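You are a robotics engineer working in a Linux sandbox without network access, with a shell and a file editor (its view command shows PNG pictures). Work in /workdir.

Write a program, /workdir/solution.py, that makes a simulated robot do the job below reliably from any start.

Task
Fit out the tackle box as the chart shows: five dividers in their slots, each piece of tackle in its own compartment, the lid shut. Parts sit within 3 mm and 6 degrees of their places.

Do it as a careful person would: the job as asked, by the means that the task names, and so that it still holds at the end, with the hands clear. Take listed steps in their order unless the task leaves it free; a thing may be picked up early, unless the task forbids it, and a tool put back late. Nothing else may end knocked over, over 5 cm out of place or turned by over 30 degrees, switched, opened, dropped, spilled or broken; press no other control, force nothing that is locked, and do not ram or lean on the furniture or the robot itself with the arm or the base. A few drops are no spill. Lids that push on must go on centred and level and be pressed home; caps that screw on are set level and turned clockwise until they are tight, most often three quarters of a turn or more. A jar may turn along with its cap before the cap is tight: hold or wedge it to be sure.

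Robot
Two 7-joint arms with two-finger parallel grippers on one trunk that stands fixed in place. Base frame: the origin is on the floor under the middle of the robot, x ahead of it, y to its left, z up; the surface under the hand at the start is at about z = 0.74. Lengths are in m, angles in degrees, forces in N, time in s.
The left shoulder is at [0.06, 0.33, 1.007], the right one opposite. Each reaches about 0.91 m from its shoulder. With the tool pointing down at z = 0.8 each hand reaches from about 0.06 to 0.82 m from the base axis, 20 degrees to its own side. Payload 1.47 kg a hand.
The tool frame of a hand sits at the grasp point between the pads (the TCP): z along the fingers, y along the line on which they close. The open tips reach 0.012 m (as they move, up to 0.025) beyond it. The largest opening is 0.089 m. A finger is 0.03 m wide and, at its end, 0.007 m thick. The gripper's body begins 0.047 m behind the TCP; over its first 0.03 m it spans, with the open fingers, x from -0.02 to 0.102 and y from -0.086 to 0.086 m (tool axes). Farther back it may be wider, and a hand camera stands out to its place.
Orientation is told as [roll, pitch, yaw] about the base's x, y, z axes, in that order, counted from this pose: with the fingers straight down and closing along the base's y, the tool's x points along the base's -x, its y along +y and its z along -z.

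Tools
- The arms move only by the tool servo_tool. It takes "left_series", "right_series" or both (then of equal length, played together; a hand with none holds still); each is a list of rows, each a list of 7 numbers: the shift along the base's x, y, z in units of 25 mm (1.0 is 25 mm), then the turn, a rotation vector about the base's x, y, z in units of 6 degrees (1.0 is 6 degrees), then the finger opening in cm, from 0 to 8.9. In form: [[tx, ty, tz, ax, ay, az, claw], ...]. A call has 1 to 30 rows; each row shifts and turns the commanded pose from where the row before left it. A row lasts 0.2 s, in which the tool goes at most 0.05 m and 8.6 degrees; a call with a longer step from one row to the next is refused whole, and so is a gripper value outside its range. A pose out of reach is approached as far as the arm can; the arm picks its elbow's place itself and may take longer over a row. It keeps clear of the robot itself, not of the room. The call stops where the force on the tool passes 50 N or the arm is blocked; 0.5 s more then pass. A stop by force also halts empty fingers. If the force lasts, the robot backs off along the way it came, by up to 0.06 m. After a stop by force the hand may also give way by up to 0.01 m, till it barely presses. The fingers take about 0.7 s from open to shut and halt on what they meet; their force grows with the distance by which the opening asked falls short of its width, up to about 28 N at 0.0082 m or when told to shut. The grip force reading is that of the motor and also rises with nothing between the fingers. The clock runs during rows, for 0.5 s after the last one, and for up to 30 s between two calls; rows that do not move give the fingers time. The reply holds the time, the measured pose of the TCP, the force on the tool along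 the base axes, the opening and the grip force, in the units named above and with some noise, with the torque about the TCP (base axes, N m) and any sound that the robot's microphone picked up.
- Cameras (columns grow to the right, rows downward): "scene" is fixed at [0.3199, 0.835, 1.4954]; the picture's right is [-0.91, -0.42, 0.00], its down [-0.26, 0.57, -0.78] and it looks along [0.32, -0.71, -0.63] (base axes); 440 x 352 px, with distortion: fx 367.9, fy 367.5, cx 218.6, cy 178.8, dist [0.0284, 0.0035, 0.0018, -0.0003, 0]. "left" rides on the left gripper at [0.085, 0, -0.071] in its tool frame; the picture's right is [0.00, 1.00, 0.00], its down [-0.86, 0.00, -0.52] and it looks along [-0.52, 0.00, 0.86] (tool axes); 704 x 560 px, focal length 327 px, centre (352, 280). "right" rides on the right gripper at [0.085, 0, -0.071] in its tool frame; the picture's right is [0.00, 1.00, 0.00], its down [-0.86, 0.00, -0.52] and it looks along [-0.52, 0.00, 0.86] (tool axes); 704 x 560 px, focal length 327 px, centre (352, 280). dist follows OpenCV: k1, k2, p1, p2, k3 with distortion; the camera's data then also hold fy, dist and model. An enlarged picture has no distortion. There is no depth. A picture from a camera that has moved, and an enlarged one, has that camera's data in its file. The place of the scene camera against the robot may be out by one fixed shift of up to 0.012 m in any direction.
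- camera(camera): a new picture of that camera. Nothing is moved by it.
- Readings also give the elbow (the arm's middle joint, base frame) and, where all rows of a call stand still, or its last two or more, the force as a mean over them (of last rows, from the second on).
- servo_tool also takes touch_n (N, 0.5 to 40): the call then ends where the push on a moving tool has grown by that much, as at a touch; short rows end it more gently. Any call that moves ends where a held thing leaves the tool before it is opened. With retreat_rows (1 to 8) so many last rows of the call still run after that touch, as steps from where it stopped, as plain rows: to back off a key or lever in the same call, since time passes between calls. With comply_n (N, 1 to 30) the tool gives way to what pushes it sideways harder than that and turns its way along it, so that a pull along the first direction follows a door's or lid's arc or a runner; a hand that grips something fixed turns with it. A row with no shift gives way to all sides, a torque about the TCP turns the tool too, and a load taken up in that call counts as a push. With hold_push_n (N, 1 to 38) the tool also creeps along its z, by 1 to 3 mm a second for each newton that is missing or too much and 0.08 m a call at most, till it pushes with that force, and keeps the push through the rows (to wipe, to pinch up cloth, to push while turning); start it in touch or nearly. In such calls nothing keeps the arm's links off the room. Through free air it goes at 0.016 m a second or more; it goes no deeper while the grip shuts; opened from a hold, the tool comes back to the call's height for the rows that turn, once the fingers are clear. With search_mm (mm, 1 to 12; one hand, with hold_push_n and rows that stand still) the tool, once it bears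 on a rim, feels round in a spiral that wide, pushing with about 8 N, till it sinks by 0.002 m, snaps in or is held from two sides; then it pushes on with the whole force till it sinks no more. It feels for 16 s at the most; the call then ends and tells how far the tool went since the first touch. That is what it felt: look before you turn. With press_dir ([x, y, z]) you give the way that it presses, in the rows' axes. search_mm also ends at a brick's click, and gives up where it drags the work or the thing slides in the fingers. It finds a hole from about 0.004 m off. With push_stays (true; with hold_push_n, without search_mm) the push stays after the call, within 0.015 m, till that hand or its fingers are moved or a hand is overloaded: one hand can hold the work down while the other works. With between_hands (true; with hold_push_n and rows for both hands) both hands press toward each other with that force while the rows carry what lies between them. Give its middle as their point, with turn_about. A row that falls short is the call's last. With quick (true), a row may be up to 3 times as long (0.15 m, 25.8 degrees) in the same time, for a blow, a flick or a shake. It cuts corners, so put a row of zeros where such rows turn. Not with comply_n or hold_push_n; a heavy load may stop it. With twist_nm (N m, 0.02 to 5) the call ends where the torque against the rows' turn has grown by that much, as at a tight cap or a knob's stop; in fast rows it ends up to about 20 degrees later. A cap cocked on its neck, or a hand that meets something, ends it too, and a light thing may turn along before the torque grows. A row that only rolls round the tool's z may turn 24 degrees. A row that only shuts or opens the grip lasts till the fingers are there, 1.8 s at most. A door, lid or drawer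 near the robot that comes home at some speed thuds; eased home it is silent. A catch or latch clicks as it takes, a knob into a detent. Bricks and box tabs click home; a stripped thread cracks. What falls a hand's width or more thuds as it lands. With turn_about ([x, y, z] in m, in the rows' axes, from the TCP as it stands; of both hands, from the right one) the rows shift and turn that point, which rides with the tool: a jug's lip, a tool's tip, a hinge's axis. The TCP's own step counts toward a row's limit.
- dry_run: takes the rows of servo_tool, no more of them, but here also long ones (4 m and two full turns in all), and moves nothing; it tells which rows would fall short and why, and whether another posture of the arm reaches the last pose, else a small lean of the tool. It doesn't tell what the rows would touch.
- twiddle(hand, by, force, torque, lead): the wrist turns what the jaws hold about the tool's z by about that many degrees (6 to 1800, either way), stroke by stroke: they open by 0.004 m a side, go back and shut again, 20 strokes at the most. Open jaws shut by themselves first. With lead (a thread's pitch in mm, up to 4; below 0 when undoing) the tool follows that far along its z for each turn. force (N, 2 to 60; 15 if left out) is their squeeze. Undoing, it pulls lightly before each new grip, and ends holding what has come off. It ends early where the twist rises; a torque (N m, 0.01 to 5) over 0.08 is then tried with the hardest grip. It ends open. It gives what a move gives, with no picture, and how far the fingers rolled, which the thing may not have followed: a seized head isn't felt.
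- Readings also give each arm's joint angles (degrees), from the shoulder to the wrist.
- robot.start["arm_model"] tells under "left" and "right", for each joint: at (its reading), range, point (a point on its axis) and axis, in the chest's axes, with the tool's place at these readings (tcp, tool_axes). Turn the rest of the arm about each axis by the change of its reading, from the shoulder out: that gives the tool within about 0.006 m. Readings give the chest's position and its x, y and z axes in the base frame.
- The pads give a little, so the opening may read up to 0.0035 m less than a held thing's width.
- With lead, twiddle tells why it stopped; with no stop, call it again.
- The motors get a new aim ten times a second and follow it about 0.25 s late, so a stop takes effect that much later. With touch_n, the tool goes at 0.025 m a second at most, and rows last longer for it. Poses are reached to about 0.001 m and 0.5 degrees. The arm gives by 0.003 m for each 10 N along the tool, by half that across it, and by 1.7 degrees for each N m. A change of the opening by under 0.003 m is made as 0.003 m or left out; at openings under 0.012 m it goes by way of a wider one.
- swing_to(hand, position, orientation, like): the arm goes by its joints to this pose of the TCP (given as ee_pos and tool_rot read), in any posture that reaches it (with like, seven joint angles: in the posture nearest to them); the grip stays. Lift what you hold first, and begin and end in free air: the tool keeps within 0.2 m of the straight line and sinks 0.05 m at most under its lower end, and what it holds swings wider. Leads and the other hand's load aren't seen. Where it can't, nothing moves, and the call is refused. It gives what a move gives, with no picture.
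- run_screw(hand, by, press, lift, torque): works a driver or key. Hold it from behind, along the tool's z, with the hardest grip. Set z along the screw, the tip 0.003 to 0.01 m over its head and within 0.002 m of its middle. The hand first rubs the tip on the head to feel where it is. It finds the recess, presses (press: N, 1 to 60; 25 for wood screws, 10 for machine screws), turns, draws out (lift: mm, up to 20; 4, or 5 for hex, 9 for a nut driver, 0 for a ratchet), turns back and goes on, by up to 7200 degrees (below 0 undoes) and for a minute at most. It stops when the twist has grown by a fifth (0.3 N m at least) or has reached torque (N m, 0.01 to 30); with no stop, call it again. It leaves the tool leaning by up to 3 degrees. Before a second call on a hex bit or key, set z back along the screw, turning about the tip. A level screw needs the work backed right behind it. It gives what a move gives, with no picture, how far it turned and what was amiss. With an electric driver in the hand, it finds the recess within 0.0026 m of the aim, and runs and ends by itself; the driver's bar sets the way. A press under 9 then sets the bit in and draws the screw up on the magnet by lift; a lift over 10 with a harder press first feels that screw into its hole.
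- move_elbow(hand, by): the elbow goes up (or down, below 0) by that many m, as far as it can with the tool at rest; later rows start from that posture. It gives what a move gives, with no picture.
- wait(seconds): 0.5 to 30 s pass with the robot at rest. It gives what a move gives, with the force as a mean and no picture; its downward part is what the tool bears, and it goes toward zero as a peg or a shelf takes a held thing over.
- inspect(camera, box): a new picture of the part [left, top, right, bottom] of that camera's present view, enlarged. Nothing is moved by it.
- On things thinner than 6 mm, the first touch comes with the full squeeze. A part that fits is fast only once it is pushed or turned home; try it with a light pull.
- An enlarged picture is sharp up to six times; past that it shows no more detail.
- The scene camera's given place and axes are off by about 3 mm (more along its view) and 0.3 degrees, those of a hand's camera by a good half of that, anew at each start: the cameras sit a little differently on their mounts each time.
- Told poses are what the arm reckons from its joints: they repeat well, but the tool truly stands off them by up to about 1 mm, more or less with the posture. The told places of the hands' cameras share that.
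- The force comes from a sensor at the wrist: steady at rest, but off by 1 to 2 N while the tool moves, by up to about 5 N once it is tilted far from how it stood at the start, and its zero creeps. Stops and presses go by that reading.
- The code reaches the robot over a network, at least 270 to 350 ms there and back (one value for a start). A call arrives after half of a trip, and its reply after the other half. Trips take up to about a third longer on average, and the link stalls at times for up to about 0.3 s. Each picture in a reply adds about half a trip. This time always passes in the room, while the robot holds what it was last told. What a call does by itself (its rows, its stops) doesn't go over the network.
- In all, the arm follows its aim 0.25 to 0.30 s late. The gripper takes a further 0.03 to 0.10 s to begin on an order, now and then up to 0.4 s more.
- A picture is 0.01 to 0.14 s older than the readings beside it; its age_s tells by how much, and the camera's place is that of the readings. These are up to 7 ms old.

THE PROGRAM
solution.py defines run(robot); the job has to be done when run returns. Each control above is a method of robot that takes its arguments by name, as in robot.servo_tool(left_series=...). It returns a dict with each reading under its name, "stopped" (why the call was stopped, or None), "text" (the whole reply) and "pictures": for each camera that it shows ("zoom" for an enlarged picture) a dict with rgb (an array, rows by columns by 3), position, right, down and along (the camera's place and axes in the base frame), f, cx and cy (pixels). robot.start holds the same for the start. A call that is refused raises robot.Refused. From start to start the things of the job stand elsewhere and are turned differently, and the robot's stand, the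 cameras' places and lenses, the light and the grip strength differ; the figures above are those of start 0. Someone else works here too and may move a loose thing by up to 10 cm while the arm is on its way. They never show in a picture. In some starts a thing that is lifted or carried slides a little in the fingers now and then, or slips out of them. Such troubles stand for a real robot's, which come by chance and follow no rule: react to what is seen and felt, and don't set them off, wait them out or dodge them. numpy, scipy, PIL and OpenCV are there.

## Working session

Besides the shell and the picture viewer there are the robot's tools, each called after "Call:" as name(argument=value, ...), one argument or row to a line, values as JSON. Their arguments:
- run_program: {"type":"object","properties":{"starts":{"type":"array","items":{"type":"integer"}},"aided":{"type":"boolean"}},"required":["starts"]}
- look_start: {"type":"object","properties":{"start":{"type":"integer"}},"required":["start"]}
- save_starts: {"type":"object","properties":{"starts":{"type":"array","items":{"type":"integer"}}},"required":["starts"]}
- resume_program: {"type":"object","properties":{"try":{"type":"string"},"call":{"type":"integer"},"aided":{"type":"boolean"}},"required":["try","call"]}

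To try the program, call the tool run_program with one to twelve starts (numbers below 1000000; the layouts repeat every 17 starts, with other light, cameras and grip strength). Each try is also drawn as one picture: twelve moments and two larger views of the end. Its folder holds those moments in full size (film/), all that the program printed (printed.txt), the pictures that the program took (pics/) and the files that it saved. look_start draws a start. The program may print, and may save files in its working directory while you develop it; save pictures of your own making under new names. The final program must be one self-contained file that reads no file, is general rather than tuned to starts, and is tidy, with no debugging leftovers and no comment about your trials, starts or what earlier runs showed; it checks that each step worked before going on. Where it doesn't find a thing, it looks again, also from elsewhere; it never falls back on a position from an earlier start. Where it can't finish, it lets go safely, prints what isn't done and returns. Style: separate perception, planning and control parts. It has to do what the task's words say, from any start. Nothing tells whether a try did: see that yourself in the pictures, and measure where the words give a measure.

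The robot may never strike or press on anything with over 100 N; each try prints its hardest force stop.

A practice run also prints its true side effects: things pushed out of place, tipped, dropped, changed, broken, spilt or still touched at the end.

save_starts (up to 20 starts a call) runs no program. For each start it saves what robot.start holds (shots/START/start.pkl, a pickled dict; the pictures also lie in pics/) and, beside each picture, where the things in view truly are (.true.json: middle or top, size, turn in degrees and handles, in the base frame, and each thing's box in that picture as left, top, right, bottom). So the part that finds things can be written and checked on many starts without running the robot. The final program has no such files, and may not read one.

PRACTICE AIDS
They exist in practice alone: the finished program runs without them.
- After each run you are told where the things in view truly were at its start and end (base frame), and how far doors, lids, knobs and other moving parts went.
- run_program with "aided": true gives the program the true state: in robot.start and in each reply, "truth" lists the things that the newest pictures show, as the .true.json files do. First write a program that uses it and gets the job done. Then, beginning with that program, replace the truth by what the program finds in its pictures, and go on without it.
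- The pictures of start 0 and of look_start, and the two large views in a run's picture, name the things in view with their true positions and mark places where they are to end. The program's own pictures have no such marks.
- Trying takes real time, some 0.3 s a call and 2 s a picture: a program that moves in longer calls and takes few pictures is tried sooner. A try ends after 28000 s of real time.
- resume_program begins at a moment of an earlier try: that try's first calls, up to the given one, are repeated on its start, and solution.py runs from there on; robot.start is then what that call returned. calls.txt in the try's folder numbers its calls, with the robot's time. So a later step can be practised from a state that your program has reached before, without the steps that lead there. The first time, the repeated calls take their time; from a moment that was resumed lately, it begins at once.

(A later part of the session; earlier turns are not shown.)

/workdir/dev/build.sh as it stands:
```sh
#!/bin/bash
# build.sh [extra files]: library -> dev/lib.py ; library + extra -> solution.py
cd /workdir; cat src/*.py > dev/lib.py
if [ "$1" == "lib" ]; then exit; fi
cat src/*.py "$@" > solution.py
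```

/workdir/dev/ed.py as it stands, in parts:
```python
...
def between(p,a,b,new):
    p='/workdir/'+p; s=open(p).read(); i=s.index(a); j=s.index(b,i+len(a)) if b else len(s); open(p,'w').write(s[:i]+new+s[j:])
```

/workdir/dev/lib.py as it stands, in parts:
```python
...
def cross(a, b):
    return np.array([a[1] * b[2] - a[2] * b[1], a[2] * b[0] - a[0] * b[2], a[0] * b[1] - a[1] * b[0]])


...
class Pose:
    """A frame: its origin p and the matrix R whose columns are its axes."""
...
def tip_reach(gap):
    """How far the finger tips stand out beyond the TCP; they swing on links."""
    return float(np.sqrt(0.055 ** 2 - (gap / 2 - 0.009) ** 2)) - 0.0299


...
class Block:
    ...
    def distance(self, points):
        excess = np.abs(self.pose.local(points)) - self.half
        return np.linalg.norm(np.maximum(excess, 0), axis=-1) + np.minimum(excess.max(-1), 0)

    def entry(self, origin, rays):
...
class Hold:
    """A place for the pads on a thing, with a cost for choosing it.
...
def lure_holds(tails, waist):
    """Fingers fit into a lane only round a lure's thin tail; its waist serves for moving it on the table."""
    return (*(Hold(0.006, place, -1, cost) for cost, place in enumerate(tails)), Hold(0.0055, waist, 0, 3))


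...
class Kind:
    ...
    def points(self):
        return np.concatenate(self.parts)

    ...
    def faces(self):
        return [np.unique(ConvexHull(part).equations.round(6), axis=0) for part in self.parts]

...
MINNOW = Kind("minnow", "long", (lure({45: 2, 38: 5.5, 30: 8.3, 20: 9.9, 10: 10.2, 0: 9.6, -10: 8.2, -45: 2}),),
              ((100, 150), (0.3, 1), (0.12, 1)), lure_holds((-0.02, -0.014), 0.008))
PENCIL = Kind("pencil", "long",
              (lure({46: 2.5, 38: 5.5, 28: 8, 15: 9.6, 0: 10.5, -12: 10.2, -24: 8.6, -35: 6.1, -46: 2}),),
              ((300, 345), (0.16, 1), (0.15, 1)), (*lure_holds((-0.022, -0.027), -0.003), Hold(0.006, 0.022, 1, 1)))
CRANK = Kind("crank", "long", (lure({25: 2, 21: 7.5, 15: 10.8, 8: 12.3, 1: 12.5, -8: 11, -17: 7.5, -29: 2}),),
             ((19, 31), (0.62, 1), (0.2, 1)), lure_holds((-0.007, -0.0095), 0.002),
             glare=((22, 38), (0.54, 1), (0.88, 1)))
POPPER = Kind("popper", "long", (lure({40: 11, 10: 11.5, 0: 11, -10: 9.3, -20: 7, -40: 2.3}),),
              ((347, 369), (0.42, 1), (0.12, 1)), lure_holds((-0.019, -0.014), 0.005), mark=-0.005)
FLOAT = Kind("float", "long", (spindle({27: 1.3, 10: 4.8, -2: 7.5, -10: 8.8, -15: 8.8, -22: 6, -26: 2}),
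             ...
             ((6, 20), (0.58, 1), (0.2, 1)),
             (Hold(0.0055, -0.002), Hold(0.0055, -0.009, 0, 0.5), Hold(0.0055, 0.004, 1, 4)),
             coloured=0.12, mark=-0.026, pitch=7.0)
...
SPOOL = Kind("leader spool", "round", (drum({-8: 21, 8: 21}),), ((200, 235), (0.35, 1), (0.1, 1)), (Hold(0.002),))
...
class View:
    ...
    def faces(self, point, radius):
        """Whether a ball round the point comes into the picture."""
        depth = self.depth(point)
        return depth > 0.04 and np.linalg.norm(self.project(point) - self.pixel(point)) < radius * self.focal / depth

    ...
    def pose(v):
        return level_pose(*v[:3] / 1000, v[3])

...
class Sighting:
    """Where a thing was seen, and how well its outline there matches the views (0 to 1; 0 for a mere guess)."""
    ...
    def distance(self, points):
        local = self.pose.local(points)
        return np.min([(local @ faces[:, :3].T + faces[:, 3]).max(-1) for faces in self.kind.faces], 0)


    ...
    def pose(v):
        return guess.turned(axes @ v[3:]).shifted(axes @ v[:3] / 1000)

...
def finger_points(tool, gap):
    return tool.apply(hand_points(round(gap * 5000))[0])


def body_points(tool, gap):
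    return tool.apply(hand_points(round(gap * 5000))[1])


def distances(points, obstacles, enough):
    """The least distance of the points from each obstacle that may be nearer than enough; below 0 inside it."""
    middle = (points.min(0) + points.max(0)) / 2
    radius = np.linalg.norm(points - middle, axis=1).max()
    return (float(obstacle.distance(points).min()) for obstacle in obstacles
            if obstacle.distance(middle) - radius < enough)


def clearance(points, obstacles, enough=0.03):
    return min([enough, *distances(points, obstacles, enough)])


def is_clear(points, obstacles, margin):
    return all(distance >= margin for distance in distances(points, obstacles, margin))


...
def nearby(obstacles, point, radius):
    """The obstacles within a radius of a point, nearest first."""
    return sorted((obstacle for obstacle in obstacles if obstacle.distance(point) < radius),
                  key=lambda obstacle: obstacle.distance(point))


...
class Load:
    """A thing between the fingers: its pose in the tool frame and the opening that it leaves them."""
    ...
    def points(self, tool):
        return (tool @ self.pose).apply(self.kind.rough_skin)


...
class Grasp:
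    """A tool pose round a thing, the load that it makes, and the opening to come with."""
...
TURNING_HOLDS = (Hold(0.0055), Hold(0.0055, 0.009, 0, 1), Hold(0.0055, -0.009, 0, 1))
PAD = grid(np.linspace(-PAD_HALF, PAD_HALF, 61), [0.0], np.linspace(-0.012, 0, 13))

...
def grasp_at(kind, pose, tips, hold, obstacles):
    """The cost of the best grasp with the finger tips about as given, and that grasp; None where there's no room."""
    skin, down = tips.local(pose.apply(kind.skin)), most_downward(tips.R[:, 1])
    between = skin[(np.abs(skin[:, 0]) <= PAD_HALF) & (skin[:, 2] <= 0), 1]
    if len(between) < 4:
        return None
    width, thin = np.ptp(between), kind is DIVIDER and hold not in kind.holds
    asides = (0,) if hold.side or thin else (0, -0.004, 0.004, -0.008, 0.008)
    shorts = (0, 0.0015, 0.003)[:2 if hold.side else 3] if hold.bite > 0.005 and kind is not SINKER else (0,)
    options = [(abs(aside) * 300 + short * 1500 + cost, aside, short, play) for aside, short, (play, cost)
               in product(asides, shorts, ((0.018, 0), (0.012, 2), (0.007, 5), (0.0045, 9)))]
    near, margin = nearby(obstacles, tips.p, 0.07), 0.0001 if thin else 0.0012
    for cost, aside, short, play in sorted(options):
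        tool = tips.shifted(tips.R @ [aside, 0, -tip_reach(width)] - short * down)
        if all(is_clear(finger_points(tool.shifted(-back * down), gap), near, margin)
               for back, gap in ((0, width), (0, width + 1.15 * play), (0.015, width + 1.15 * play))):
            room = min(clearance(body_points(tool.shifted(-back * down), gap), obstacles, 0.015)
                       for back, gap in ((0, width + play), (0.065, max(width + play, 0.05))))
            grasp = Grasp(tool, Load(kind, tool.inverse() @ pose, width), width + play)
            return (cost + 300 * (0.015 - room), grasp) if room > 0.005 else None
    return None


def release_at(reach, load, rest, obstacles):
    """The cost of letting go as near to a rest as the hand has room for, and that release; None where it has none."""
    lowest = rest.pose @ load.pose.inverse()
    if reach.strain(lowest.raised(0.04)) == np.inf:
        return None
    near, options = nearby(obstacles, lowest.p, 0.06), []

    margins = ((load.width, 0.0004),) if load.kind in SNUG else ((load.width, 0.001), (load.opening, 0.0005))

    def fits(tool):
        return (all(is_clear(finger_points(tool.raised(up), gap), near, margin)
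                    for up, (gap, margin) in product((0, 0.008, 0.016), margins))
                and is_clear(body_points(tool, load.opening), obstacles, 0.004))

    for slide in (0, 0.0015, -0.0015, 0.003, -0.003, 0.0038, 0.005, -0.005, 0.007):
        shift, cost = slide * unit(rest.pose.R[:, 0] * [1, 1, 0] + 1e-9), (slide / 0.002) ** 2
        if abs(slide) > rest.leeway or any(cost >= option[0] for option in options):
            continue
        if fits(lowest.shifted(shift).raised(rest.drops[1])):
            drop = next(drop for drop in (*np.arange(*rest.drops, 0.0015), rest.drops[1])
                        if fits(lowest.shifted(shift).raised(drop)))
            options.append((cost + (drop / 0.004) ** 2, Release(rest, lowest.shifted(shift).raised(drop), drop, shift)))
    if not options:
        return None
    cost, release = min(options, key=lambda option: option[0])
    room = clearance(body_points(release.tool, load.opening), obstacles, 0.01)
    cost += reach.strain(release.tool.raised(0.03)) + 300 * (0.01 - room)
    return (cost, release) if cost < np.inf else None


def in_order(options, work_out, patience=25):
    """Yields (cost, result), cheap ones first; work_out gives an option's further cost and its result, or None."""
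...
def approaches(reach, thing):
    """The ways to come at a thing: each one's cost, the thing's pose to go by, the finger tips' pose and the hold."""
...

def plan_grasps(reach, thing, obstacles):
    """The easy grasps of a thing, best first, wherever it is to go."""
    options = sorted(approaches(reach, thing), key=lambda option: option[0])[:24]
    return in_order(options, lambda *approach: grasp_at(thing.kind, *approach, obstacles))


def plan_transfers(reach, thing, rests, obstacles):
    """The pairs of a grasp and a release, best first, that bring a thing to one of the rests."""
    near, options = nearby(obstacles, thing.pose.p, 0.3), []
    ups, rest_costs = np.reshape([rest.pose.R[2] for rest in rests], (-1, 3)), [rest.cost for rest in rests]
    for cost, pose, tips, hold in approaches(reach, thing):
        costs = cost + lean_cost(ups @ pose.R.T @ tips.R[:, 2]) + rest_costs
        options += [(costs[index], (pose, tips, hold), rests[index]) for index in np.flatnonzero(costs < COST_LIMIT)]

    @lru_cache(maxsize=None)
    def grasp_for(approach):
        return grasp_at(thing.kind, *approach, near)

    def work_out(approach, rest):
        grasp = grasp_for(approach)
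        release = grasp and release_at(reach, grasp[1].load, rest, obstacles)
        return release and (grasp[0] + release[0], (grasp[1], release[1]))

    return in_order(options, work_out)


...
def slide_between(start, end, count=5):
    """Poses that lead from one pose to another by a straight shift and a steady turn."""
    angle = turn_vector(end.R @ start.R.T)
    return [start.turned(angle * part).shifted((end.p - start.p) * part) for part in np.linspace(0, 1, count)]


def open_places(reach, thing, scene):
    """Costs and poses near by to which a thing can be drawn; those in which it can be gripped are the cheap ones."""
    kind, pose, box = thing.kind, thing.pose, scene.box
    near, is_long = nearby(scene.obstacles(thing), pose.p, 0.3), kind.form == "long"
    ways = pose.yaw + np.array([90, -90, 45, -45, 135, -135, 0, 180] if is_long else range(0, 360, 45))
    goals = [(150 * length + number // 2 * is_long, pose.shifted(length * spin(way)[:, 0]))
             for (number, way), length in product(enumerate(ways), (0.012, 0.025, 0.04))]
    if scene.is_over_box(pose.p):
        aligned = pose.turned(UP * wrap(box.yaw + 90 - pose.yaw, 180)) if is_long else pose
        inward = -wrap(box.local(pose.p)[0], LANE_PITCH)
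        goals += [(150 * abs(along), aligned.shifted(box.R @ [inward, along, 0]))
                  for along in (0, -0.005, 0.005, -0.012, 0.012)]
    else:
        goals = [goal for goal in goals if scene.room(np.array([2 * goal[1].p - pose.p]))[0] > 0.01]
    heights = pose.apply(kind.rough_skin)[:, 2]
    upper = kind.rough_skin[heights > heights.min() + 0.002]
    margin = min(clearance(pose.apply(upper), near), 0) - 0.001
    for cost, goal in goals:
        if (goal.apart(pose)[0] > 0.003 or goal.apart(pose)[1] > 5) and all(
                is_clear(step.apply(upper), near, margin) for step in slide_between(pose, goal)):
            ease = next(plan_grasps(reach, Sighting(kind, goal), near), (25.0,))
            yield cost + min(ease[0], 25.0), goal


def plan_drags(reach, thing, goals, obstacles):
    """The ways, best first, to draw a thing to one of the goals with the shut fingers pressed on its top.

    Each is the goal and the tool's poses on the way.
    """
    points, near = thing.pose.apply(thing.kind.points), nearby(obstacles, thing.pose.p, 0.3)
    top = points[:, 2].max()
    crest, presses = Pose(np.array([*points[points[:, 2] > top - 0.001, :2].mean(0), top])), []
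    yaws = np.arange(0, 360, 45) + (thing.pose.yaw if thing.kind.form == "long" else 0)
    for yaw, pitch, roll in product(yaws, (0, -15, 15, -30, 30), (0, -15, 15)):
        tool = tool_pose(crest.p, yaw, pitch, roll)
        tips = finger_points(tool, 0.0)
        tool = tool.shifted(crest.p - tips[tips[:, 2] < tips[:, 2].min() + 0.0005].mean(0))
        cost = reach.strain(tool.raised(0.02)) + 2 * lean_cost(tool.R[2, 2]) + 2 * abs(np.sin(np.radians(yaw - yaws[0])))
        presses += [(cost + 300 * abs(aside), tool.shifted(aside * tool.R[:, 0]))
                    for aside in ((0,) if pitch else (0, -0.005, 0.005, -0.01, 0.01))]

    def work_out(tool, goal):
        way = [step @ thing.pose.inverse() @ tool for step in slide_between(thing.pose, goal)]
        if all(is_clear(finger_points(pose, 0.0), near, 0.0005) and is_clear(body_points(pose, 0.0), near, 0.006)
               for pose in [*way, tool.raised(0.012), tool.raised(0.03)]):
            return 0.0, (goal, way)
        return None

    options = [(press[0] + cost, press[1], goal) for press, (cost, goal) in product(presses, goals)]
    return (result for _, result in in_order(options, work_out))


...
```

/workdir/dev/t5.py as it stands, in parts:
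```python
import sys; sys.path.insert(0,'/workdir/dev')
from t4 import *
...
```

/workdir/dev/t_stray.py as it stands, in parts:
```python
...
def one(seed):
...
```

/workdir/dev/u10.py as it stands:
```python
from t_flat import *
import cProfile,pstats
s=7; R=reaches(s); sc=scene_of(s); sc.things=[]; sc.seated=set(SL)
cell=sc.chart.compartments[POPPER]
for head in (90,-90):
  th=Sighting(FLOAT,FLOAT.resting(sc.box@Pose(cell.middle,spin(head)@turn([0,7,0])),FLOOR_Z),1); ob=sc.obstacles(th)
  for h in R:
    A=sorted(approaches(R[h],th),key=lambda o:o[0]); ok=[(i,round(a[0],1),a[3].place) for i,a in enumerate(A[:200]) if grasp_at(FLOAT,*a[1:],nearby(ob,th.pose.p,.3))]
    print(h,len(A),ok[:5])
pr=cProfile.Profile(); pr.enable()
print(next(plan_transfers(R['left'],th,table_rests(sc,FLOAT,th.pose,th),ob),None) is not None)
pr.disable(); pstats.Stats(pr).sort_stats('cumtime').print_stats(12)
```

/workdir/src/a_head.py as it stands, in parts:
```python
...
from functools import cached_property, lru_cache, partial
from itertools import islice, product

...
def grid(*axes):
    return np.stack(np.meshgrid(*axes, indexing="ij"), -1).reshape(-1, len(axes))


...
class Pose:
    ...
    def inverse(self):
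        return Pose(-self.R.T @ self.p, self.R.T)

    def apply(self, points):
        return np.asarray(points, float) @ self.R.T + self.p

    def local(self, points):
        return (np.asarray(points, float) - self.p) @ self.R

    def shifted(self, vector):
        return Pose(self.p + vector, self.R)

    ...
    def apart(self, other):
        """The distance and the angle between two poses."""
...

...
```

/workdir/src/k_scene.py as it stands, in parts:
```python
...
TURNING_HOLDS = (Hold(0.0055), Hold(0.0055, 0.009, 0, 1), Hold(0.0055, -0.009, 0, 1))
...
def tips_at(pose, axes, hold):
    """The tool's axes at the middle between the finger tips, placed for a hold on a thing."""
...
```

```bash
cd /workdir; python3 - <<'E'
import sys; sys.path.insert(0,'/workdir/dev'); from ed import *
B,E_,J,K,L,M,N,P,Q=['src/'+x+'.py' for x in 'b_models e_things j_plan k_scene l_moves m_control n_scout p_handle q_job'.split()]
sub(B,'''        excess = np.abs(self.pose.local(points)) - self.half
        return np.linalg.norm(np.maximum(excess, 0), axis=-1) + np.minimum(excess.max(-1), 0)
''','''        """How far one point, or each of a list of points, lies outside the block; below 0 inside it."""
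        excess = np.ascontiguousarray((np.abs(self.pose.local(points)) - self.half).T)
        return np.sqrt((np.maximum(excess, 0) ** 2).sum(0)) + np.minimum(excess.max(0), 0)
''')
sub(J,'''    middle = (points.min(0) + points.max(0)) / 2
    radius = np.linalg.norm(points - middle, axis=1).max()
''','''    columns = np.ascontiguousarray(points.T)
    low, high = columns.min(1), columns.max(1)
    middle, radius = (low + high) / 2, np.linalg.norm(high - low) / 2
''')
sub(E_,'''        local = self.pose.local(points)
        return np.min([(local @ faces[:, :3].T + faces[:, 3]).max(-1) for faces in self.kind.faces], 0)
''','''        local = self.pose.local(points)
        return np.min([(local @ faces[:, :3].T + faces[:, 3]).max(-1) for faces in self.kind.faces], 0)
''')
sub(B,'''    """Fingers fit into a lane only round a lure's thin tail; its waist serves for moving it on the table."""
    return (*(Hold(0.006, place, -1, cost) for cost, place in enumerate(tails)), Hold(0.0055, waist, 0, 3))
''','''    """Fingers fit into a lane only round a lure's thin tail; its waist serves for moving it on the table."""
    return (*(Hold(0.006, place, -1, cost) for place, cost in zip(tails, (0, 1, 8))), Hold(0.0055, waist, 0, 3))
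''')
sub(B,"lure_holds((-0.02, -0.014), 0.008))","lure_holds((-0.02, -0.014, -0.029), 0.008))")
sub(B,"""((300, 345), (0.16, 1), (0.15, 1)), (*lure_holds((-0.022, -0.027), -0.003), Hold(0.006, 0.022, 1, 1)))""",
"""((300, 345), (0.16, 1), (0.15, 1)),
              (*lure_holds((-0.022, -0.027, -0.034), -0.003), Hold(0.006, 0.022, 1, 1)))""")
sub(B,"lure_holds((-0.007, -0.0095), 0.002)","lure_holds((-0.007, -0.0095, -0.017), 0.002)")
sub(B,"lure_holds((-0.019, -0.014), 0.005)","lure_holds((-0.019, -0.014, -0.027), 0.005)")
sub(B,"Hold(0.0055, 0.004, 1, 4)),","Hold(0.0055, 0.004, 1, 4), Hold(0.0035, 0.013, 1, 8)),")
between(K,'''    options = [(abs(aside) * 300 + short * 1500 + cost''','def release_at(','''    near, margin = nearby(obstacles, tips.p, 0.07), 0.0001 if thin else 0.0012

    def has_room(tool, play):
        return all(is_clear(finger_points(tool.shifted(-back * down), gap), near, margin - 0.0006 * (0 < play < 0.005))
                   for back, gap in ((0, width + 1.15 * play), (0.015, width + 1.15 * play)))

    options = []
    for aside, short in product(asides, shorts):
        cost = abs(aside) * 300 + short * 1500
        tool = tips.shifted(tips.R @ [aside, 0, -tip_reach(width)] - short * down)
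        if all(cost < option[0] for option in options) and has_room(tool, 0.0):
            options += [(cost + extra, play, tool) for play, extra in takewhile(lambda way: has_room(tool, way[0]), PLAYS)]
    if not options:
        return None
    cost, play, tool = min(options, key=lambda option: option[0])
    room = min(clearance(body_points(tool.shifted(-back * down), gap), obstacles, 0.015)
               for back, gap in ((0, width + play), (0.065, max(width + play, 0.05))))
    grasp = Grasp(tool, Load(kind, tool.inverse() @ pose, width), width + play)
    return (cost + 300 * (0.015 - room), grasp) if room > 0.005 else None


''')
sub(K,"PAD = grid(","PLAYS = ((0.0045, 9), (0.007, 5), (0.012, 2), (0.018, 0))  # By how much open fingers clear a thing, and its cost.\nPAD = grid(")
sub(K,"margin - 0.0006 * (0 < play < 0.005))","margin / (2 if 0 < play < 0.005 else 1))")
sub('src/a_head.py',"import islice, product","import islice, product, takewhile")
between(K,'def plan_grasps(','def plan_transfers(','''def plan_grasps(reach, thing, obstacles):
    """The easy grasps of a thing by each of its holds, best first, wherever it is to go."""
    ways = sorted(approaches(reach, thing), key=lambda way: way[0])
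    options = [way for hold in {way[3] for way in ways} for way in islice((one for one in ways if one[3] == hold), 8)]
    return in_order(options, lambda *approach: grasp_at(thing.kind, *approach, obstacles))


''')
between(L,'''    for cost, goal in goals:
        if (goal.apart''','def plan_drags(','''    good = 0
    for cost, goal in sorted(goals, key=lambda goal: goal[0]):
        if good < 3 and (goal.apart(pose)[0] > 0.003 or goal.apart(pose)[1] > 5) and all(
                is_clear(step.apply(upper), near, margin) for step in slide_between(pose, goal)):
            ease = next(plan_grasps(reach, Sighting(kind, goal), near), None)
            good += ease is not None
            yield cost + ease[0] / 2 if ease else 30 - cost, goal


''')
E
dev/build.sh lib; python3 dev/u10.py | cut -c1-150 | grep -v "^$" | head -8; timeout 500 python3 dev/t_stray.py 0 24
```

```text
left 476 [(122, np.float64(8.0), 0.013), (123, np.float64(8.0), 0.013), (133, np.float64(8.4), 0.013), (134, np.float64(8.4), 0.013), (183, np.float64
right 696 [(154, np.float64(8.0), 0.013), (155, np.float64(8.0), 0.013), (165, np.float64(8.4), 0.013), (166, np.float64(8.4), 0.013)]
left 466 [(124, np.float64(8.0), 0.013), (125, np.float64(8.0), 0.013), (132, np.float64(8.4), 0.013), (133, np.float64(8.4), 0.013), (176, np.float64
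right 718 [(154, np.float64(8.0), 0.013), (155, np.float64(8.0), 0.013), (165, np.float64(8.4), 0.013), (166, np.float64(8.4), 0.013)]
True
         643834 function calls (641682 primitive calls) in 0.850 seconds
   Ordered by: cumulative time
   List reduced from 236 to 12 due to restriction <12>
0 s14 bead t -6,-26 t90 ['drag 13mm 0deg c6', 'OUT 40'] 11s
1 s8 sinker 10,8 t0 ['OUT 12'] 2s
2 s14 crank -51,22 t0 ['drag 6mm 35deg c10', 'OUT 19'] 9s
3 s13 minnow -54,10 t0 ['drag 12mm 11deg c5', 'IN 10'] 7s
4 s12 divide -57,-9 t90 ['drag 12mm 0deg c3', 'OUT 5'] 2s
5 s11 float 39,51 t7 ['drag 25mm 0deg c23', 'drag 40mm 0deg c21', 'drag 40mm 0deg c21', 'drag 40mm 0deg c21'] 20s
6 s7 sinker 11,9 t90 ['drag 12mm 0deg c4', 'OUT 34'] 5s
7 s16 bead t -11,-44 t90 ['OUT 32'] 5s
8 s12 crank -47,-11 t0 ['drag 7mm 14deg c9', 'OUT 19'] 9s
9 s7 float 4,-15 t7 ['drag 6mm 6deg c8', 'IN 15'] 8s
10 s13 divide 1,41 t90 ['drag 5mm 0deg c7', 'OUT 15'] 2s
11 s2 pencil -62,28 t0 ['drag 12mm 0deg c25', 'drag 12mm 11deg c7', 'IN 18'] 15s
12 s10 crank -45,-77 t0 ['drag 12mm 0deg c25', 'drag 25mm 0deg c23', 'drag 15mm 3deg c7', 'OUT 10'] 21s
13 s15 float 9,-23 t7 ['drag 15mm 11deg c9', 'IN 15'] 6s
14 s2 float 4,-13 t7 ['IN 20'] 1s
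15 s15 bead t 6,-34 t90 ['drag 40mm 0deg c24', 'drag 40mm 0deg c24', 'drag 40mm 0deg c24', 'drag 40mm 0deg c24'] 19s
16 s9 sinker -60,-23 t0 ['drag 25mm 0deg c4', 'IN 6'] 4s
17 s12 float 13,-23 t7 ['drag 17mm 8deg c9', 'IN 15'] 7s
18 s15 popper -42,16 t0 ['drag 12mm 6deg c5', 'IN 11'] 5s
19 s10 popper -51,17 t0 ['drag 6mm 17deg c6', 'IN 11'] 7s
20 s15 crank -44,-79 t0 ['drag 12mm 0deg c25', 'drag 12mm 0deg c26', 'drag 12mm 8deg c11', 'OUT 19'] 17s
21 s5 float -10,-22 t7 ['drag 12mm 13deg c8', 'IN 15'] 8s
22 s13 crank -46,3 t0 ['drag 15mm 6deg c11', 'OUT 19'] 8s
23 s0 bead t -64,48 t90 ['drag 40mm 0deg c24', 'drag 40mm 0deg c24', 'drag 40mm 0deg c24', 'drag 40mm 0deg c24'] 23s
```

```bash
cd /workdir; python3 - <<'E'
import sys; sys.path.insert(0,'/workdir/dev'); from ed import *
K='src/k_scene.py'
between(K,'''    stands = axis[2] > 0.7''','def tips_at(','''    stands = axis[2] > 0.7 or (upright and kind is SPOOL)

    def rolled(line):
        return Pose(pose.p, np.column_stack([cross(line, axis), line, axis]))

    by_ends = [(sign * axis, rolled(level), (Hold(0.004, 0, 0, 3),)) for sign in (-1, 1) if abs(axis[2]) < 0.4]
    return by_ends + [(line, rolled(line), kind.holds if stands else TURNING_HOLDS)
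                      for line in lines if abs(line[2]) < 0.55]


''')
E
dev/build.sh lib; timeout 500 python3 dev/t_stray.py 30 44 bea sin; dev/build.sh dev/hooks.py
```

```text
30 s1 sinker -41,-86 t0 ['OUT 15'] 1s
31 s9 bead t 11,-93 t180 ['drag 12mm 0deg c28', 'drag 12mm 0deg c28', 'drag 12mm 0deg c28', 'drag 12mm 0deg c28'] 18s
32 s14 sinker -12,80 t90 ['drag 13mm 0deg c3', 'OUT 7'] 5s
33 s14 sinker 10,-6 t90 ['OUT 3'] 3s
34 s1 sinker -66,-25 t90 ['drag 25mm 0deg c7', 'OUT 8'] 6s
35 s1 sinker -66,-95 t90 ['drag 40mm 0deg c24', 'drag 25mm 0deg c9', 'OUT 13'] 8s
36 s6 sinker -41,-20 t0 ['drag 12mm 0deg c8', 'OUT 12'] 4s
37 s2 bead t 5,-96 t90 ['drag 12mm 0deg c28', 'drag 7mm 0deg c30', 'drag 12mm 0deg c28', 'drag 12mm 0deg c28'] 14s
38 s4 sinker -42,-25 t90 ['drag 25mm 0deg c9', 'OUT 31'] 4s
39 s16 bead t -43,17 t180 ['OUT 42'] 2s
40 s9 bead t -47,27 t90 ['drag 40mm 0deg c24', 'drag 40mm 0deg c24', 'drag 40mm 0deg c24', 'drag 40mm 0deg c24'] 17s
41 s11 bead t 7,-98 t0 ['drag 7mm 0deg c30', 'drag 12mm 0deg c28', 'drag 12mm 0deg c28', 'drag 12mm 0deg c28'] 11s
42 s1 bead t 11,63 t180 ['drag 17mm 0deg c4', 'OUT 40'] 8s
43 s8 bead t -45,-92 t90 ['drag 12mm 0deg c28', 'drag 12mm 0deg c28', 'drag 12mm 0deg c28', 'drag 12mm 0deg c28'] 21s
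```

Call:
run_program(
  starts=[13,17,18,19],
  aided=true,
)

```text
start 13: the program ran to its end; ended at 997 s after 507 calls; force stops 0; side effects: none; picture: runs/029_start13/film.png
truly, at the start (base frame, m): tackle box middle [0.635, 0.07, 0.758], turned -99.0 degrees; yellow divider middle [0.624, 0.396, 0.767], turned -89.0 degrees; yellow divider middle [0.624, 0.356, 0.767], turned -89.0 degrees; yellow divider middle [0.625, 0.316, 0.767], turned -89.0 degrees; yellow divider middle [0.625, 0.276, 0.767], turned -89.0 degrees; yellow divider middle [0.625, 0.236, 0.767], turned -89.0 degrees; green minnow lure middle [0.473, -0.232, 0.748], turned -120.0 degrees; pink pencil lure middle [0.588, -0.162, 0.76], turned -89.0 degrees; orange crank lure middle [0.579, -0.281, 0.76], turned -89.0 degrees; red popper lure middle [0.456, -0.044, 0.748], turned 119.0 degrees; bell sinker middle [0.632, -0.281, 0.763], turned -89.0 degrees; purple bead tub middle [0.702, -0.224, 0.763], turned -108.0 degrees; white float middle [0.709, -0.352, 0.748], turned -145.0 degrees; blue leader spool middle [0.518, -0.333, 0.758], turned 172.0 degrees; tackle board middle [0.614, -0.212, 0.75], turned -89.0 degrees; tackle box lid middle [0.768, 0.05, 0.847], turned to 125.0 degrees (shut 0.0, open 125.0)
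truly, at the end (base frame, m): tackle box middle [0.625, 0.065, 0.758], turned -96.0 degrees; yellow divider middle [0.58, 0.147, 0.759], turned -96.0 degrees; yellow divider middle [0.63, 0.103, 0.759], turned -96.0 degrees; yellow divider middle [0.679, 0.059, 0.759], turned 83.0 degrees; yellow divider middle [0.567, 0.034, 0.759], turned -97.0 degrees; yellow divider middle [0.616, -0.01, 0.759], turned -96.0 degrees; green minnow lure middle [0.685, 0.118, 0.752], turned -101.0 degrees; pink pencil lure middle [0.675, 0.004, 0.752], turned 80.0 degrees; orange crank lure middle [0.635, 0.142, 0.752], turned -98.0 degrees; red popper lure middle [0.623, 0.047, 0.752], turned -97.0 degrees; purple bead tub middle [0.582, 0.169, 0.755], turned -90.0 degrees; white float middle [0.574, 0.091, 0.752], turned -100.0 degrees; blue leader spool middle [0.564, -0.003, 0.752], turned -108.0 degrees; divider board middle [0.624, 0.313, 0.75], turned -90.0 degrees; tackle board middle [0.614, -0.212, 0.75], turned -89.0 degrees
truly, parts that move: tackle box lid turns from 0 (shut) to 125 (open) degrees: 125 at the start, -0 to 125 on the way, -0 at the end
[131] Setback: the divider slipped out.
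[238] Setback: the fingers missed the crank.
[256] Setback: the crank can't be put down as it sits in the fingers.
[260] set down crank 500,80,748
[317] drag crank True 1 636,144,838 y84 l0 5s
END min 0,2,1 y-5 t0 | pen 2,2,1 y176 t0 | cra 2,2,1 y-2 t0 | pop -0,1,1 y-1 t0 | sin -1,0,0 t0 | bea 0,4,1 t0 | flo 1,2,0 y-4 t54 | lea 0,2,1 t0 lid [-0.0]
[507] The tackle box is fitted out and shut.
calls 507 t 997.1 real 472

start 17: the program ran to its end; ended at 986 s after 480 calls; force stops 0; side effects: none; picture: runs/029_start17/film.png
truly, at the start (base frame, m): tackle box middle [0.63, 0.005, 0.758], turned -94.0 degrees; yellow divider middle [0.643, 0.327, 0.767], turned -82.0 degrees; yellow divider middle [0.648, 0.287, 0.767], turned -82.0 degrees; yellow divider middle [0.654, 0.248, 0.767], turned -82.0 degrees; yellow divider middle [0.659, 0.208, 0.767], turned -82.0 degrees; yellow divider middle [0.665, 0.169, 0.767], turned -82.0 degrees; green minnow lure middle [0.466, -0.227, 0.749], turned -89.0 degrees; pink pencil lure middle [0.59, -0.235, 0.76], turned -90.0 degrees; orange crank lure middle [0.58, -0.354, 0.76], turned -90.0 degrees; red popper lure middle [0.588, -0.42, 0.748], turned -178.0 degrees; bell sinker middle [0.633, -0.355, 0.763], turned -90.0 degrees; purple bead tub middle [0.515, -0.374, 0.763], turned 89.0 degrees; white float middle [0.76, -0.193, 0.748], turned 115.0 degrees; blue leader spool middle [0.687, -0.174, 0.76], turned 151.0 degrees; tackle box lid middle [0.765, -0.005, 0.847], turned to 125.0 degrees (shut 0.0, open 125.0); divider board middle [0.654, 0.248, 0.75], turned -82.0 degrees
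truly, at the end (base frame, m): tackle box middle [0.63, 0.004, 0.758], turned -94.0 degrees; yellow divider middle [0.582, 0.083, 0.759], turned -94.0 degrees; yellow divider middle [0.633, 0.042, 0.759], turned -94.0 degrees; yellow divider middle [0.684, 0.0, 0.759], turned 86.0 degrees; yellow divider middle [0.572, -0.029, 0.759], turned -94.0 degrees; yellow divider middle [0.623, -0.071, 0.759], turned 85.0 degrees; green minnow lure middle [0.689, 0.057, 0.753], turned -97.0 degrees; pink pencil lure middle [0.68, -0.054, 0.752], turned -93.0 degrees; orange crank lure middle [0.635, 0.081, 0.752], turned -96.0 degrees; red popper lure middle [0.629, -0.011, 0.752], turned -96.0 degrees; purple bead tub middle [0.584, 0.103, 0.755], turned -50.0 degrees; white float middle [0.575, 0.029, 0.752], turned -98.0 degrees; blue leader spool middle [0.57, -0.068, 0.752], turned -33.0 degrees; tackle board middle [0.615, -0.285, 0.75], turned -90.0 degrees; divider board middle [0.654, 0.246, 0.75], turned -82.0 degrees
truly, parts that move: tackle box lid turns from 0 (shut) to 125 (open) degrees: 125 at the start, 125 to 125 on the way, 125 at the end
END min 1,-0,2 y-3 t134 | pen -0,3,1 y1 t0 | cra -0,1,1 y-2 t0 | pop 0,4,1 y-2 t0 | sin -1,-0,0 t0 | bea 1,1,1 t0 | flo -3,2,0 y-4 t19 | lea -1,0,1 t0 lid []
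[480] Not done: the lid.
calls 480 t 985.7 real 443

start 18: the program ran to its end; ended at 1012 s after 521 calls; force stops 0; side effects: none; picture: runs/029_start18/film.png
truly, at the start (base frame, m): tackle box middle [0.592, -0.021, 0.758], turned -90.0 degrees; yellow divider middle [0.565, 0.3, 0.767], turned -90.0 degrees; yellow divider middle [0.565, 0.26, 0.767], turned -90.0 degrees; yellow divider middle [0.565, 0.22, 0.767], turned -90.0 degrees; yellow divider middle [0.565, 0.18, 0.767], turned -90.0 degrees; yellow divider middle [0.565, 0.14, 0.767], turned -90.0 degrees; green minnow lure middle [0.432, -0.373, 0.748], turned -76.0 degrees; pink pencil lure middle [0.54, -0.285, 0.76], turned -90.0 degrees; orange crank lure middle [0.53, -0.404, 0.76], turned -90.0 degrees; red popper lure middle [0.522, -0.494, 0.748], turned 38.0 degrees; bell sinker middle [0.583, -0.405, 0.763], turned -90.0 degrees; purple bead tub middle [0.405, -0.122, 0.751], turned -123.0 degrees; white float middle [0.703, -0.292, 0.749], turned -170.0 degrees; blue leader spool middle [0.68, -0.417, 0.758], turned 121.0 degrees; tackle board middle [0.565, -0.335, 0.75], turned -90.0 degrees; tackle box lid middle [0.727, -0.021, 0.847], turned to 125.0 degrees (shut 0.0, open 125.0)
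truly, at the end (base frame, m): tackle box middle [0.584, -0.023, 0.758], turned -90.0 degrees; yellow divider middle [0.531, 0.053, 0.759], turned -91.0 degrees; yellow divider middle [0.584, 0.015, 0.759], turned -90.0 degrees; yellow divider middle [0.638, -0.023, 0.759], turned 89.0 degrees; yellow divider middle [0.53, -0.06, 0.759], turned -90.0 degrees; yellow divider middle [0.584, -0.099, 0.759], turned -90.0 degrees; green minnow lure middle [0.639, 0.034, 0.752], turned -93.0 degrees; pink pencil lure middle [0.64, -0.079, 0.752], turned -91.0 degrees; orange crank lure middle [0.585, 0.052, 0.752], turned -98.0 degrees; red popper lure middle [0.584, -0.041, 0.752], turned -90.0 degrees; purple bead tub middle [0.53, 0.073, 0.755], turned -172.0 degrees; white float middle [0.529, -0.003, 0.752], turned -92.0 degrees; blue leader spool middle [0.528, -0.099, 0.752], turned -47.0 degrees; tackle board middle [0.565, -0.335, 0.75], turned -90.0 degrees; divider board middle [0.579, 0.218, 0.75], turned -81.0 degrees
truly, parts that move: tackle box lid turns from 0 (shut) to 125 (open) degrees: 125 at the start, -0 to 125 on the way, -0 at the end
[138] Setback: the divider slipped out.
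[248] Setback: the fingers were blocked at the popper.
[384] Setback: the fingers missed the leader spool.
[431] drag leader spool True 12 528,-123,840 y0 l15 9s
[458] set down minnow 460,-20,748
END min 1,-0,1 y-3 t0 | pen 2,1,1 y-1 t0 | cra 1,-1,1 y-8 t0 | pop 0,1,1 y0 t0 | bea 0,1,1 t0 | flo -1,1,0 y-2 t19 | lea -2,0,1 t0 lid [-0.0]
[521] The tackle box is fitted out and shut.
calls 521 t 1011.8 real 477

start 19: the program ran to its end; ended at 878 s after 433 calls; force stops 0; side effects: none; picture: runs/029_start19/film.png
truly, at the start (base frame, m): tackle box middle [0.518, 0.013, 0.758], turned -85.0 degrees; yellow divider middle [0.523, 0.347, 0.767], turned -101.0 degrees; yellow divider middle [0.515, 0.308, 0.767], turned -101.0 degrees; yellow divider middle [0.508, 0.269, 0.767], turned -101.0 degrees; yellow divider middle [0.5, 0.23, 0.767], turned -101.0 degrees; yellow divider middle [0.492, 0.19, 0.767], turned -101.0 degrees; green minnow lure middle [0.434, -0.44, 0.748], turned 11.0 degrees; pink pencil lure middle [0.49, -0.235, 0.76], turned -90.0 degrees; orange crank lure middle [0.48, -0.354, 0.76], turned -90.0 degrees; red popper lure middle [0.379, -0.087, 0.748], turned -86.0 degrees; bell sinker middle [0.533, -0.355, 0.763], turned -90.0 degrees; purple bead tub middle [0.43, -0.183, 0.763], turned -149.0 degrees; white float middle [0.671, -0.182, 0.748], turned 26.0 degrees; blue leader spool middle [0.598, -0.442, 0.748], turned -54.0 degrees; tackle box lid middle [0.652, 0.025, 0.847], turned to 125.0 degrees (shut 0.0, open 125.0); divider board middle [0.508, 0.269, 0.75], turned -101.0 degrees
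truly, at the end (base frame, m): tackle box middle [0.516, 0.011, 0.758], turned -85.0 degrees; yellow divider middle [0.455, 0.081, 0.759], turned -84.0 degrees; yellow divider middle [0.512, 0.049, 0.759], turned -84.0 degrees; yellow divider middle [0.569, 0.017, 0.759], turned 95.0 degrees; yellow divider middle [0.466, -0.031, 0.759], turned -85.0 degrees; yellow divider middle [0.523, -0.064, 0.759], turned -84.0 degrees; green minnow lure middle [0.564, 0.074, 0.752], turned -84.0 degrees; pink pencil lure middle [0.575, -0.038, 0.752], turned -86.0 degrees; orange crank lure middle [0.509, 0.088, 0.752], turned -81.0 degrees; red popper lure middle [0.517, -0.006, 0.752], turned -84.0 degrees; purple bead tub middle [0.453, 0.101, 0.755], turned -173.0 degrees; white float middle [0.46, 0.025, 0.752], turned -85.0 degrees; blue leader spool middle [0.468, -0.069, 0.752], turned -93.0 degrees; tackle board middle [0.515, -0.285, 0.75], turned -90.0 degrees; divider board middle [0.507, 0.269, 0.75], turned -101.0 degrees; chart middle [0.752, 0.372, 0.873], turned -91.0 degrees
truly, parts that move: tackle box lid turns from 0 (shut) to 125 (open) degrees: 125 at the start, -0 to 125 on the way, -0 at the end
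END min -1,1,1 y1 t0 | pen 1,3,1 y-1 t0 | cra -0,1,1 y4 t0 | pop -0,2,1 y1 t0 | bea -1,0,1 t0 | flo -1,-0,0 y0 t19 | lea -1,1,1 t0 lid [-0.0]
[433] The tackle box is fitted out and shut.
calls 433 t 877.7 real 388
```

```bash
cd /workdir; wc src/*.py; cat dev/lg.sh; W=160 dev/lg.sh 029_start17 430 490
```

```text
   126    452   4070 src/a_head.py
   292   1686  12651 src/b_models.py
    85    430   4246 src/c_view.py
   127    780   6331 src/d_box.py
   357   2402  19422 src/e_things.py
   127    692   6288 src/f_chart.py
   109    540   4943 src/j_plan.py
   424   2770  21172 src/k_scene.py
   128    984   7174 src/l_moves.py
   205    878   8802 src/m_control.py
   275   1560  14406 src/n_scout.py
   176    911   9465 src/p_handle.py
   194    733   8029 src/q_job.py
  2625  14818 126999 total
#!/bin/sh
# usage: lg.sh run from to
grep -v " dry \|grip 0\|lifted F" /workdir/runs/$1*/log.txt | awk -F'[][ ]' -v a=${2:-0} -v b=${3:-9999} '$2>=a && $2<=b' | sed 's/ [0-9]*s\]/]/; s/ (right hand)//; s/ (left hand)//' | cut -c1-${W:-135}
[431] lid 124.5 []
[433] lid 124.5 []
[445] lid 124.5 []
[447] lid 124.5 []
[459] lid 124.5 []
[461] lid 125.0 []
[473] lid 124.5 []
[480] PRINT Not done: the lid.
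```

```bash
cd /workdir; cat src/q_job.py
```

```text
# ======================================================================================================================
# The job
# ======================================================================================================================

FACE_ON, ASLANT = (90, 75, 60), (60, 72, 50, 85)


class Job:
    """The steps of the task in their order, each tried again after a setback."""

    def __init__(self, robot):
        self.rig = Rig(robot)
        self.scene = Scene()
        self.mover = Mover(self.rig, self.scene)
        self.scout = Scout(self.mover)
        self.handler = Handler(self.scout)
        self.tried = Counter()

    def attempt(self, step, *arguments):
        """What a step gives, or None after a setback."""
        try:
            return step(*arguments)
        except (Setback, ValueError, cv2.error) as setback:
            print(f"Setback: {setback}.")
            self.tried["search"] += isinstance(setback, Lost)
            return None

    def persist(self, step, *arguments, tries=14):
        """Repeats a step until it tells that its aim is met."""
        self.handler.failed.clear()
        self.tried.clear()
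        for _ in range(tries):
            if self.attempt(step, *arguments):
                return True
            self.free_hands()
            if self.tried["search"]:
                break
        return False

    def free_hands(self):
        """Sets down whatever the hands still hold, and notes where a lost thing should be looked for."""
        for hand in self.rig.hands:
            if hand.load is not None and hand.holds(hand.load.width):
                rests = table_rests(self.scene, hand.load.kind, hand.pose @ hand.load.pose)
                self.attempt(self.handler.put_on_table, hand, rests)
            if hand.load is not None and hand.holds(hand.load.width):
                self.attempt(self.handler.put_down_here, hand)
            if hand.load is not None:
                self.scene.things.append(Sighting(hand.load.kind, (hand.pose @ hand.load.pose).at_height(BOARD_Z)))
                hand.load = None

    def get_ready(self):
        self.scout.find_box()
        self.scout.calibrate(self.rig.left)
        self.scout.read_chart()
        self.scout.survey(self.rig.left, [DIVIDER])
        self.scout.calibrate(self.rig.right)
        self.scout.survey(self.rig.right, TACKLE)
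        return True

    def place(self, thing, rests_in):
        """Brings a thing to one of its rests in the box and gives the hand that did it; None if there's no way."""
        bearings = FACE_ON if thing.kind is DIVIDER else ASLANT
        plan = self.handler.choose(thing, rests_in(self.scene.box), bearings)
        if plan is None:
            return None
        hand, grasp, release = plan
        self.handler.pick(hand, thing, grasp)
        self.tried["entry"] += 1
        self.handler.bring_to_box(hand, release, bearings)
        self.handler.put_in_box(hand, rests_in, release)
        return hand

    def set_out(self, thing):
        """Moves a thing to where it lies better for the hands; tells whether there was a way."""
        plans = (self.handler.choose(thing, table_rests(self.scene, thing.kind, thing.pose, thing, righting))
                 for righting in (True, False))
        plan = next(filter(None, plans), None)
        if plan is None:
            return False
        hand, grasp, release = plan
        self.tried["set out"] += 1
        self.handler.pick(hand, thing, grasp)
        self.handler.put_on_table(hand, [release.rest])
        return True

    def draw_free(self, thing):
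        """Draws a thing that can't be gripped where it lies a little way into the open."""
        for hand in self.scout.hands_for(thing.pose.p):
            if self.handler.drag(hand, thing, list(open_places(hand.reach, thing, self.scene))):
                return
        self.handler.failed.clear()
        thing.views = ()
        raise Setback(f"no way to take the {thing.kind.name} was found")

    def tidy(self, thing, cell):
        """Improves how a thing lies in its compartment; tells whether anything was done."""
        kind, box = thing.kind, self.scene.box
        self.tried["tidying"] += 1
        if self.tried["tidying"] > 2 or kind is SINKER:
            return False
        if not faces_right(thing, box, cell) and self.place(thing, lambda now: compartment_rests(now, cell, kind)):
            return True
        neat = neat_pose(thing, box, cell)
        shift, angle = neat.apart(thing.pose)
        return (shift > 0.005 or angle > 6) and any(self.handler.drag(hand, thing, [(0.0, neat)])
                                                    for hand in self.scout.hands_for(neat.p))

    def fit_divider(self, slot):
        """Takes a divider one step toward a slot; tells whether one sits there."""
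        scene = self.scene
        if self.tried.pop("entry", 0):
            self.scout.check_slot(slot)
        if slot in scene.seated:
            return True
        thing = self.scout.find(DIVIDER)
        if scene.is_over_box(thing.pose.p):
            self.scout.check_slot(slot, thing.views)
            if slot in scene.seated:
                return True
        hand = self.place(thing, lambda box: slot_rests(box, *slot))
        if hand:
            hand.grip(WIDE_OPEN)
            self.scout.check_slot(slot, self.scout.watch(hand, divider_seat(scene.box, *slot).p, 3.0))
            del self.tried["entry"]
        elif not self.set_out(thing):
            self.draw_free(thing)
        return slot in scene.seated

    def pack(self, kind, if_easy):
        """Takes a piece of tackle one step toward its compartment; if_easy leaves it where that needs a detour."""
        scene, cell = self.scene, self.scene.chart.compartments[kind]
        thing = self.scout.find(kind)
        if scene.is_packed(kind):
            return not self.tidy(thing, cell)
        if self.place(thing, lambda box: compartment_rests(box, cell, kind)):
            return False
        if if_easy and not scene.is_over_box(thing.pose.p):
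            return True
        if not (self.tried["set out"] < 4 and self.set_out(thing)
                or self.place(thing, lambda box: compartment_rests(box, cell, kind, rough=True))):
            self.draw_free(thing)
        return False

    def review(self):
        self.scout.review_box()
        return True

    def shut(self):
        self.scout.look_at_lid()
        if self.scene.lid > 2:
            self.handler.shut_lid()
            self.scout.look_at_lid()
        return self.scene.lid <= 2

    def do(self):
        scene = self.scene
        if not self.persist(self.get_ready, tries=3):
            return
        for _ in range(2):
            for slot in sorted(scene.chart.slots, key=lambda slot: -slot[1]):
                self.persist(self.fit_divider, slot)
            for if_easy, kind in product((True, False), TACKLE):
                if not scene.is_packed(kind):
                    self.persist(self.pack, kind, if_easy)
            self.persist(self.review, tries=2)
            if not self.missing():
                self.persist(self.shut, tries=5)
                return

    def missing(self):
        """What isn't in its place in the box."""
        scene = self.scene
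        if scene.chart is None:
            return ["the dividers", "the tackle"]
        return ([f"the divider in lane {lane + 1}, slot {slot}" for lane, slot in scene.chart.slots
                 if (lane, slot) not in scene.seated]
                + [f"the {kind.name}" for kind in TACKLE if not scene.is_packed(kind)])

    def finish(self):
        self.free_hands()
        for hand in self.rig.hands:
            self.attempt(self.mover.park, hand)
        undone = self.missing() + (["the lid"] if self.scene.lid > 2 else [])
        print(f"Not done: {'; '.join(undone)}." if undone else "The tackle box is fitted out and shut.")


def run(robot):
    job = Job(robot)
    try:
        job.do()
    finally:
        job.finish()
```

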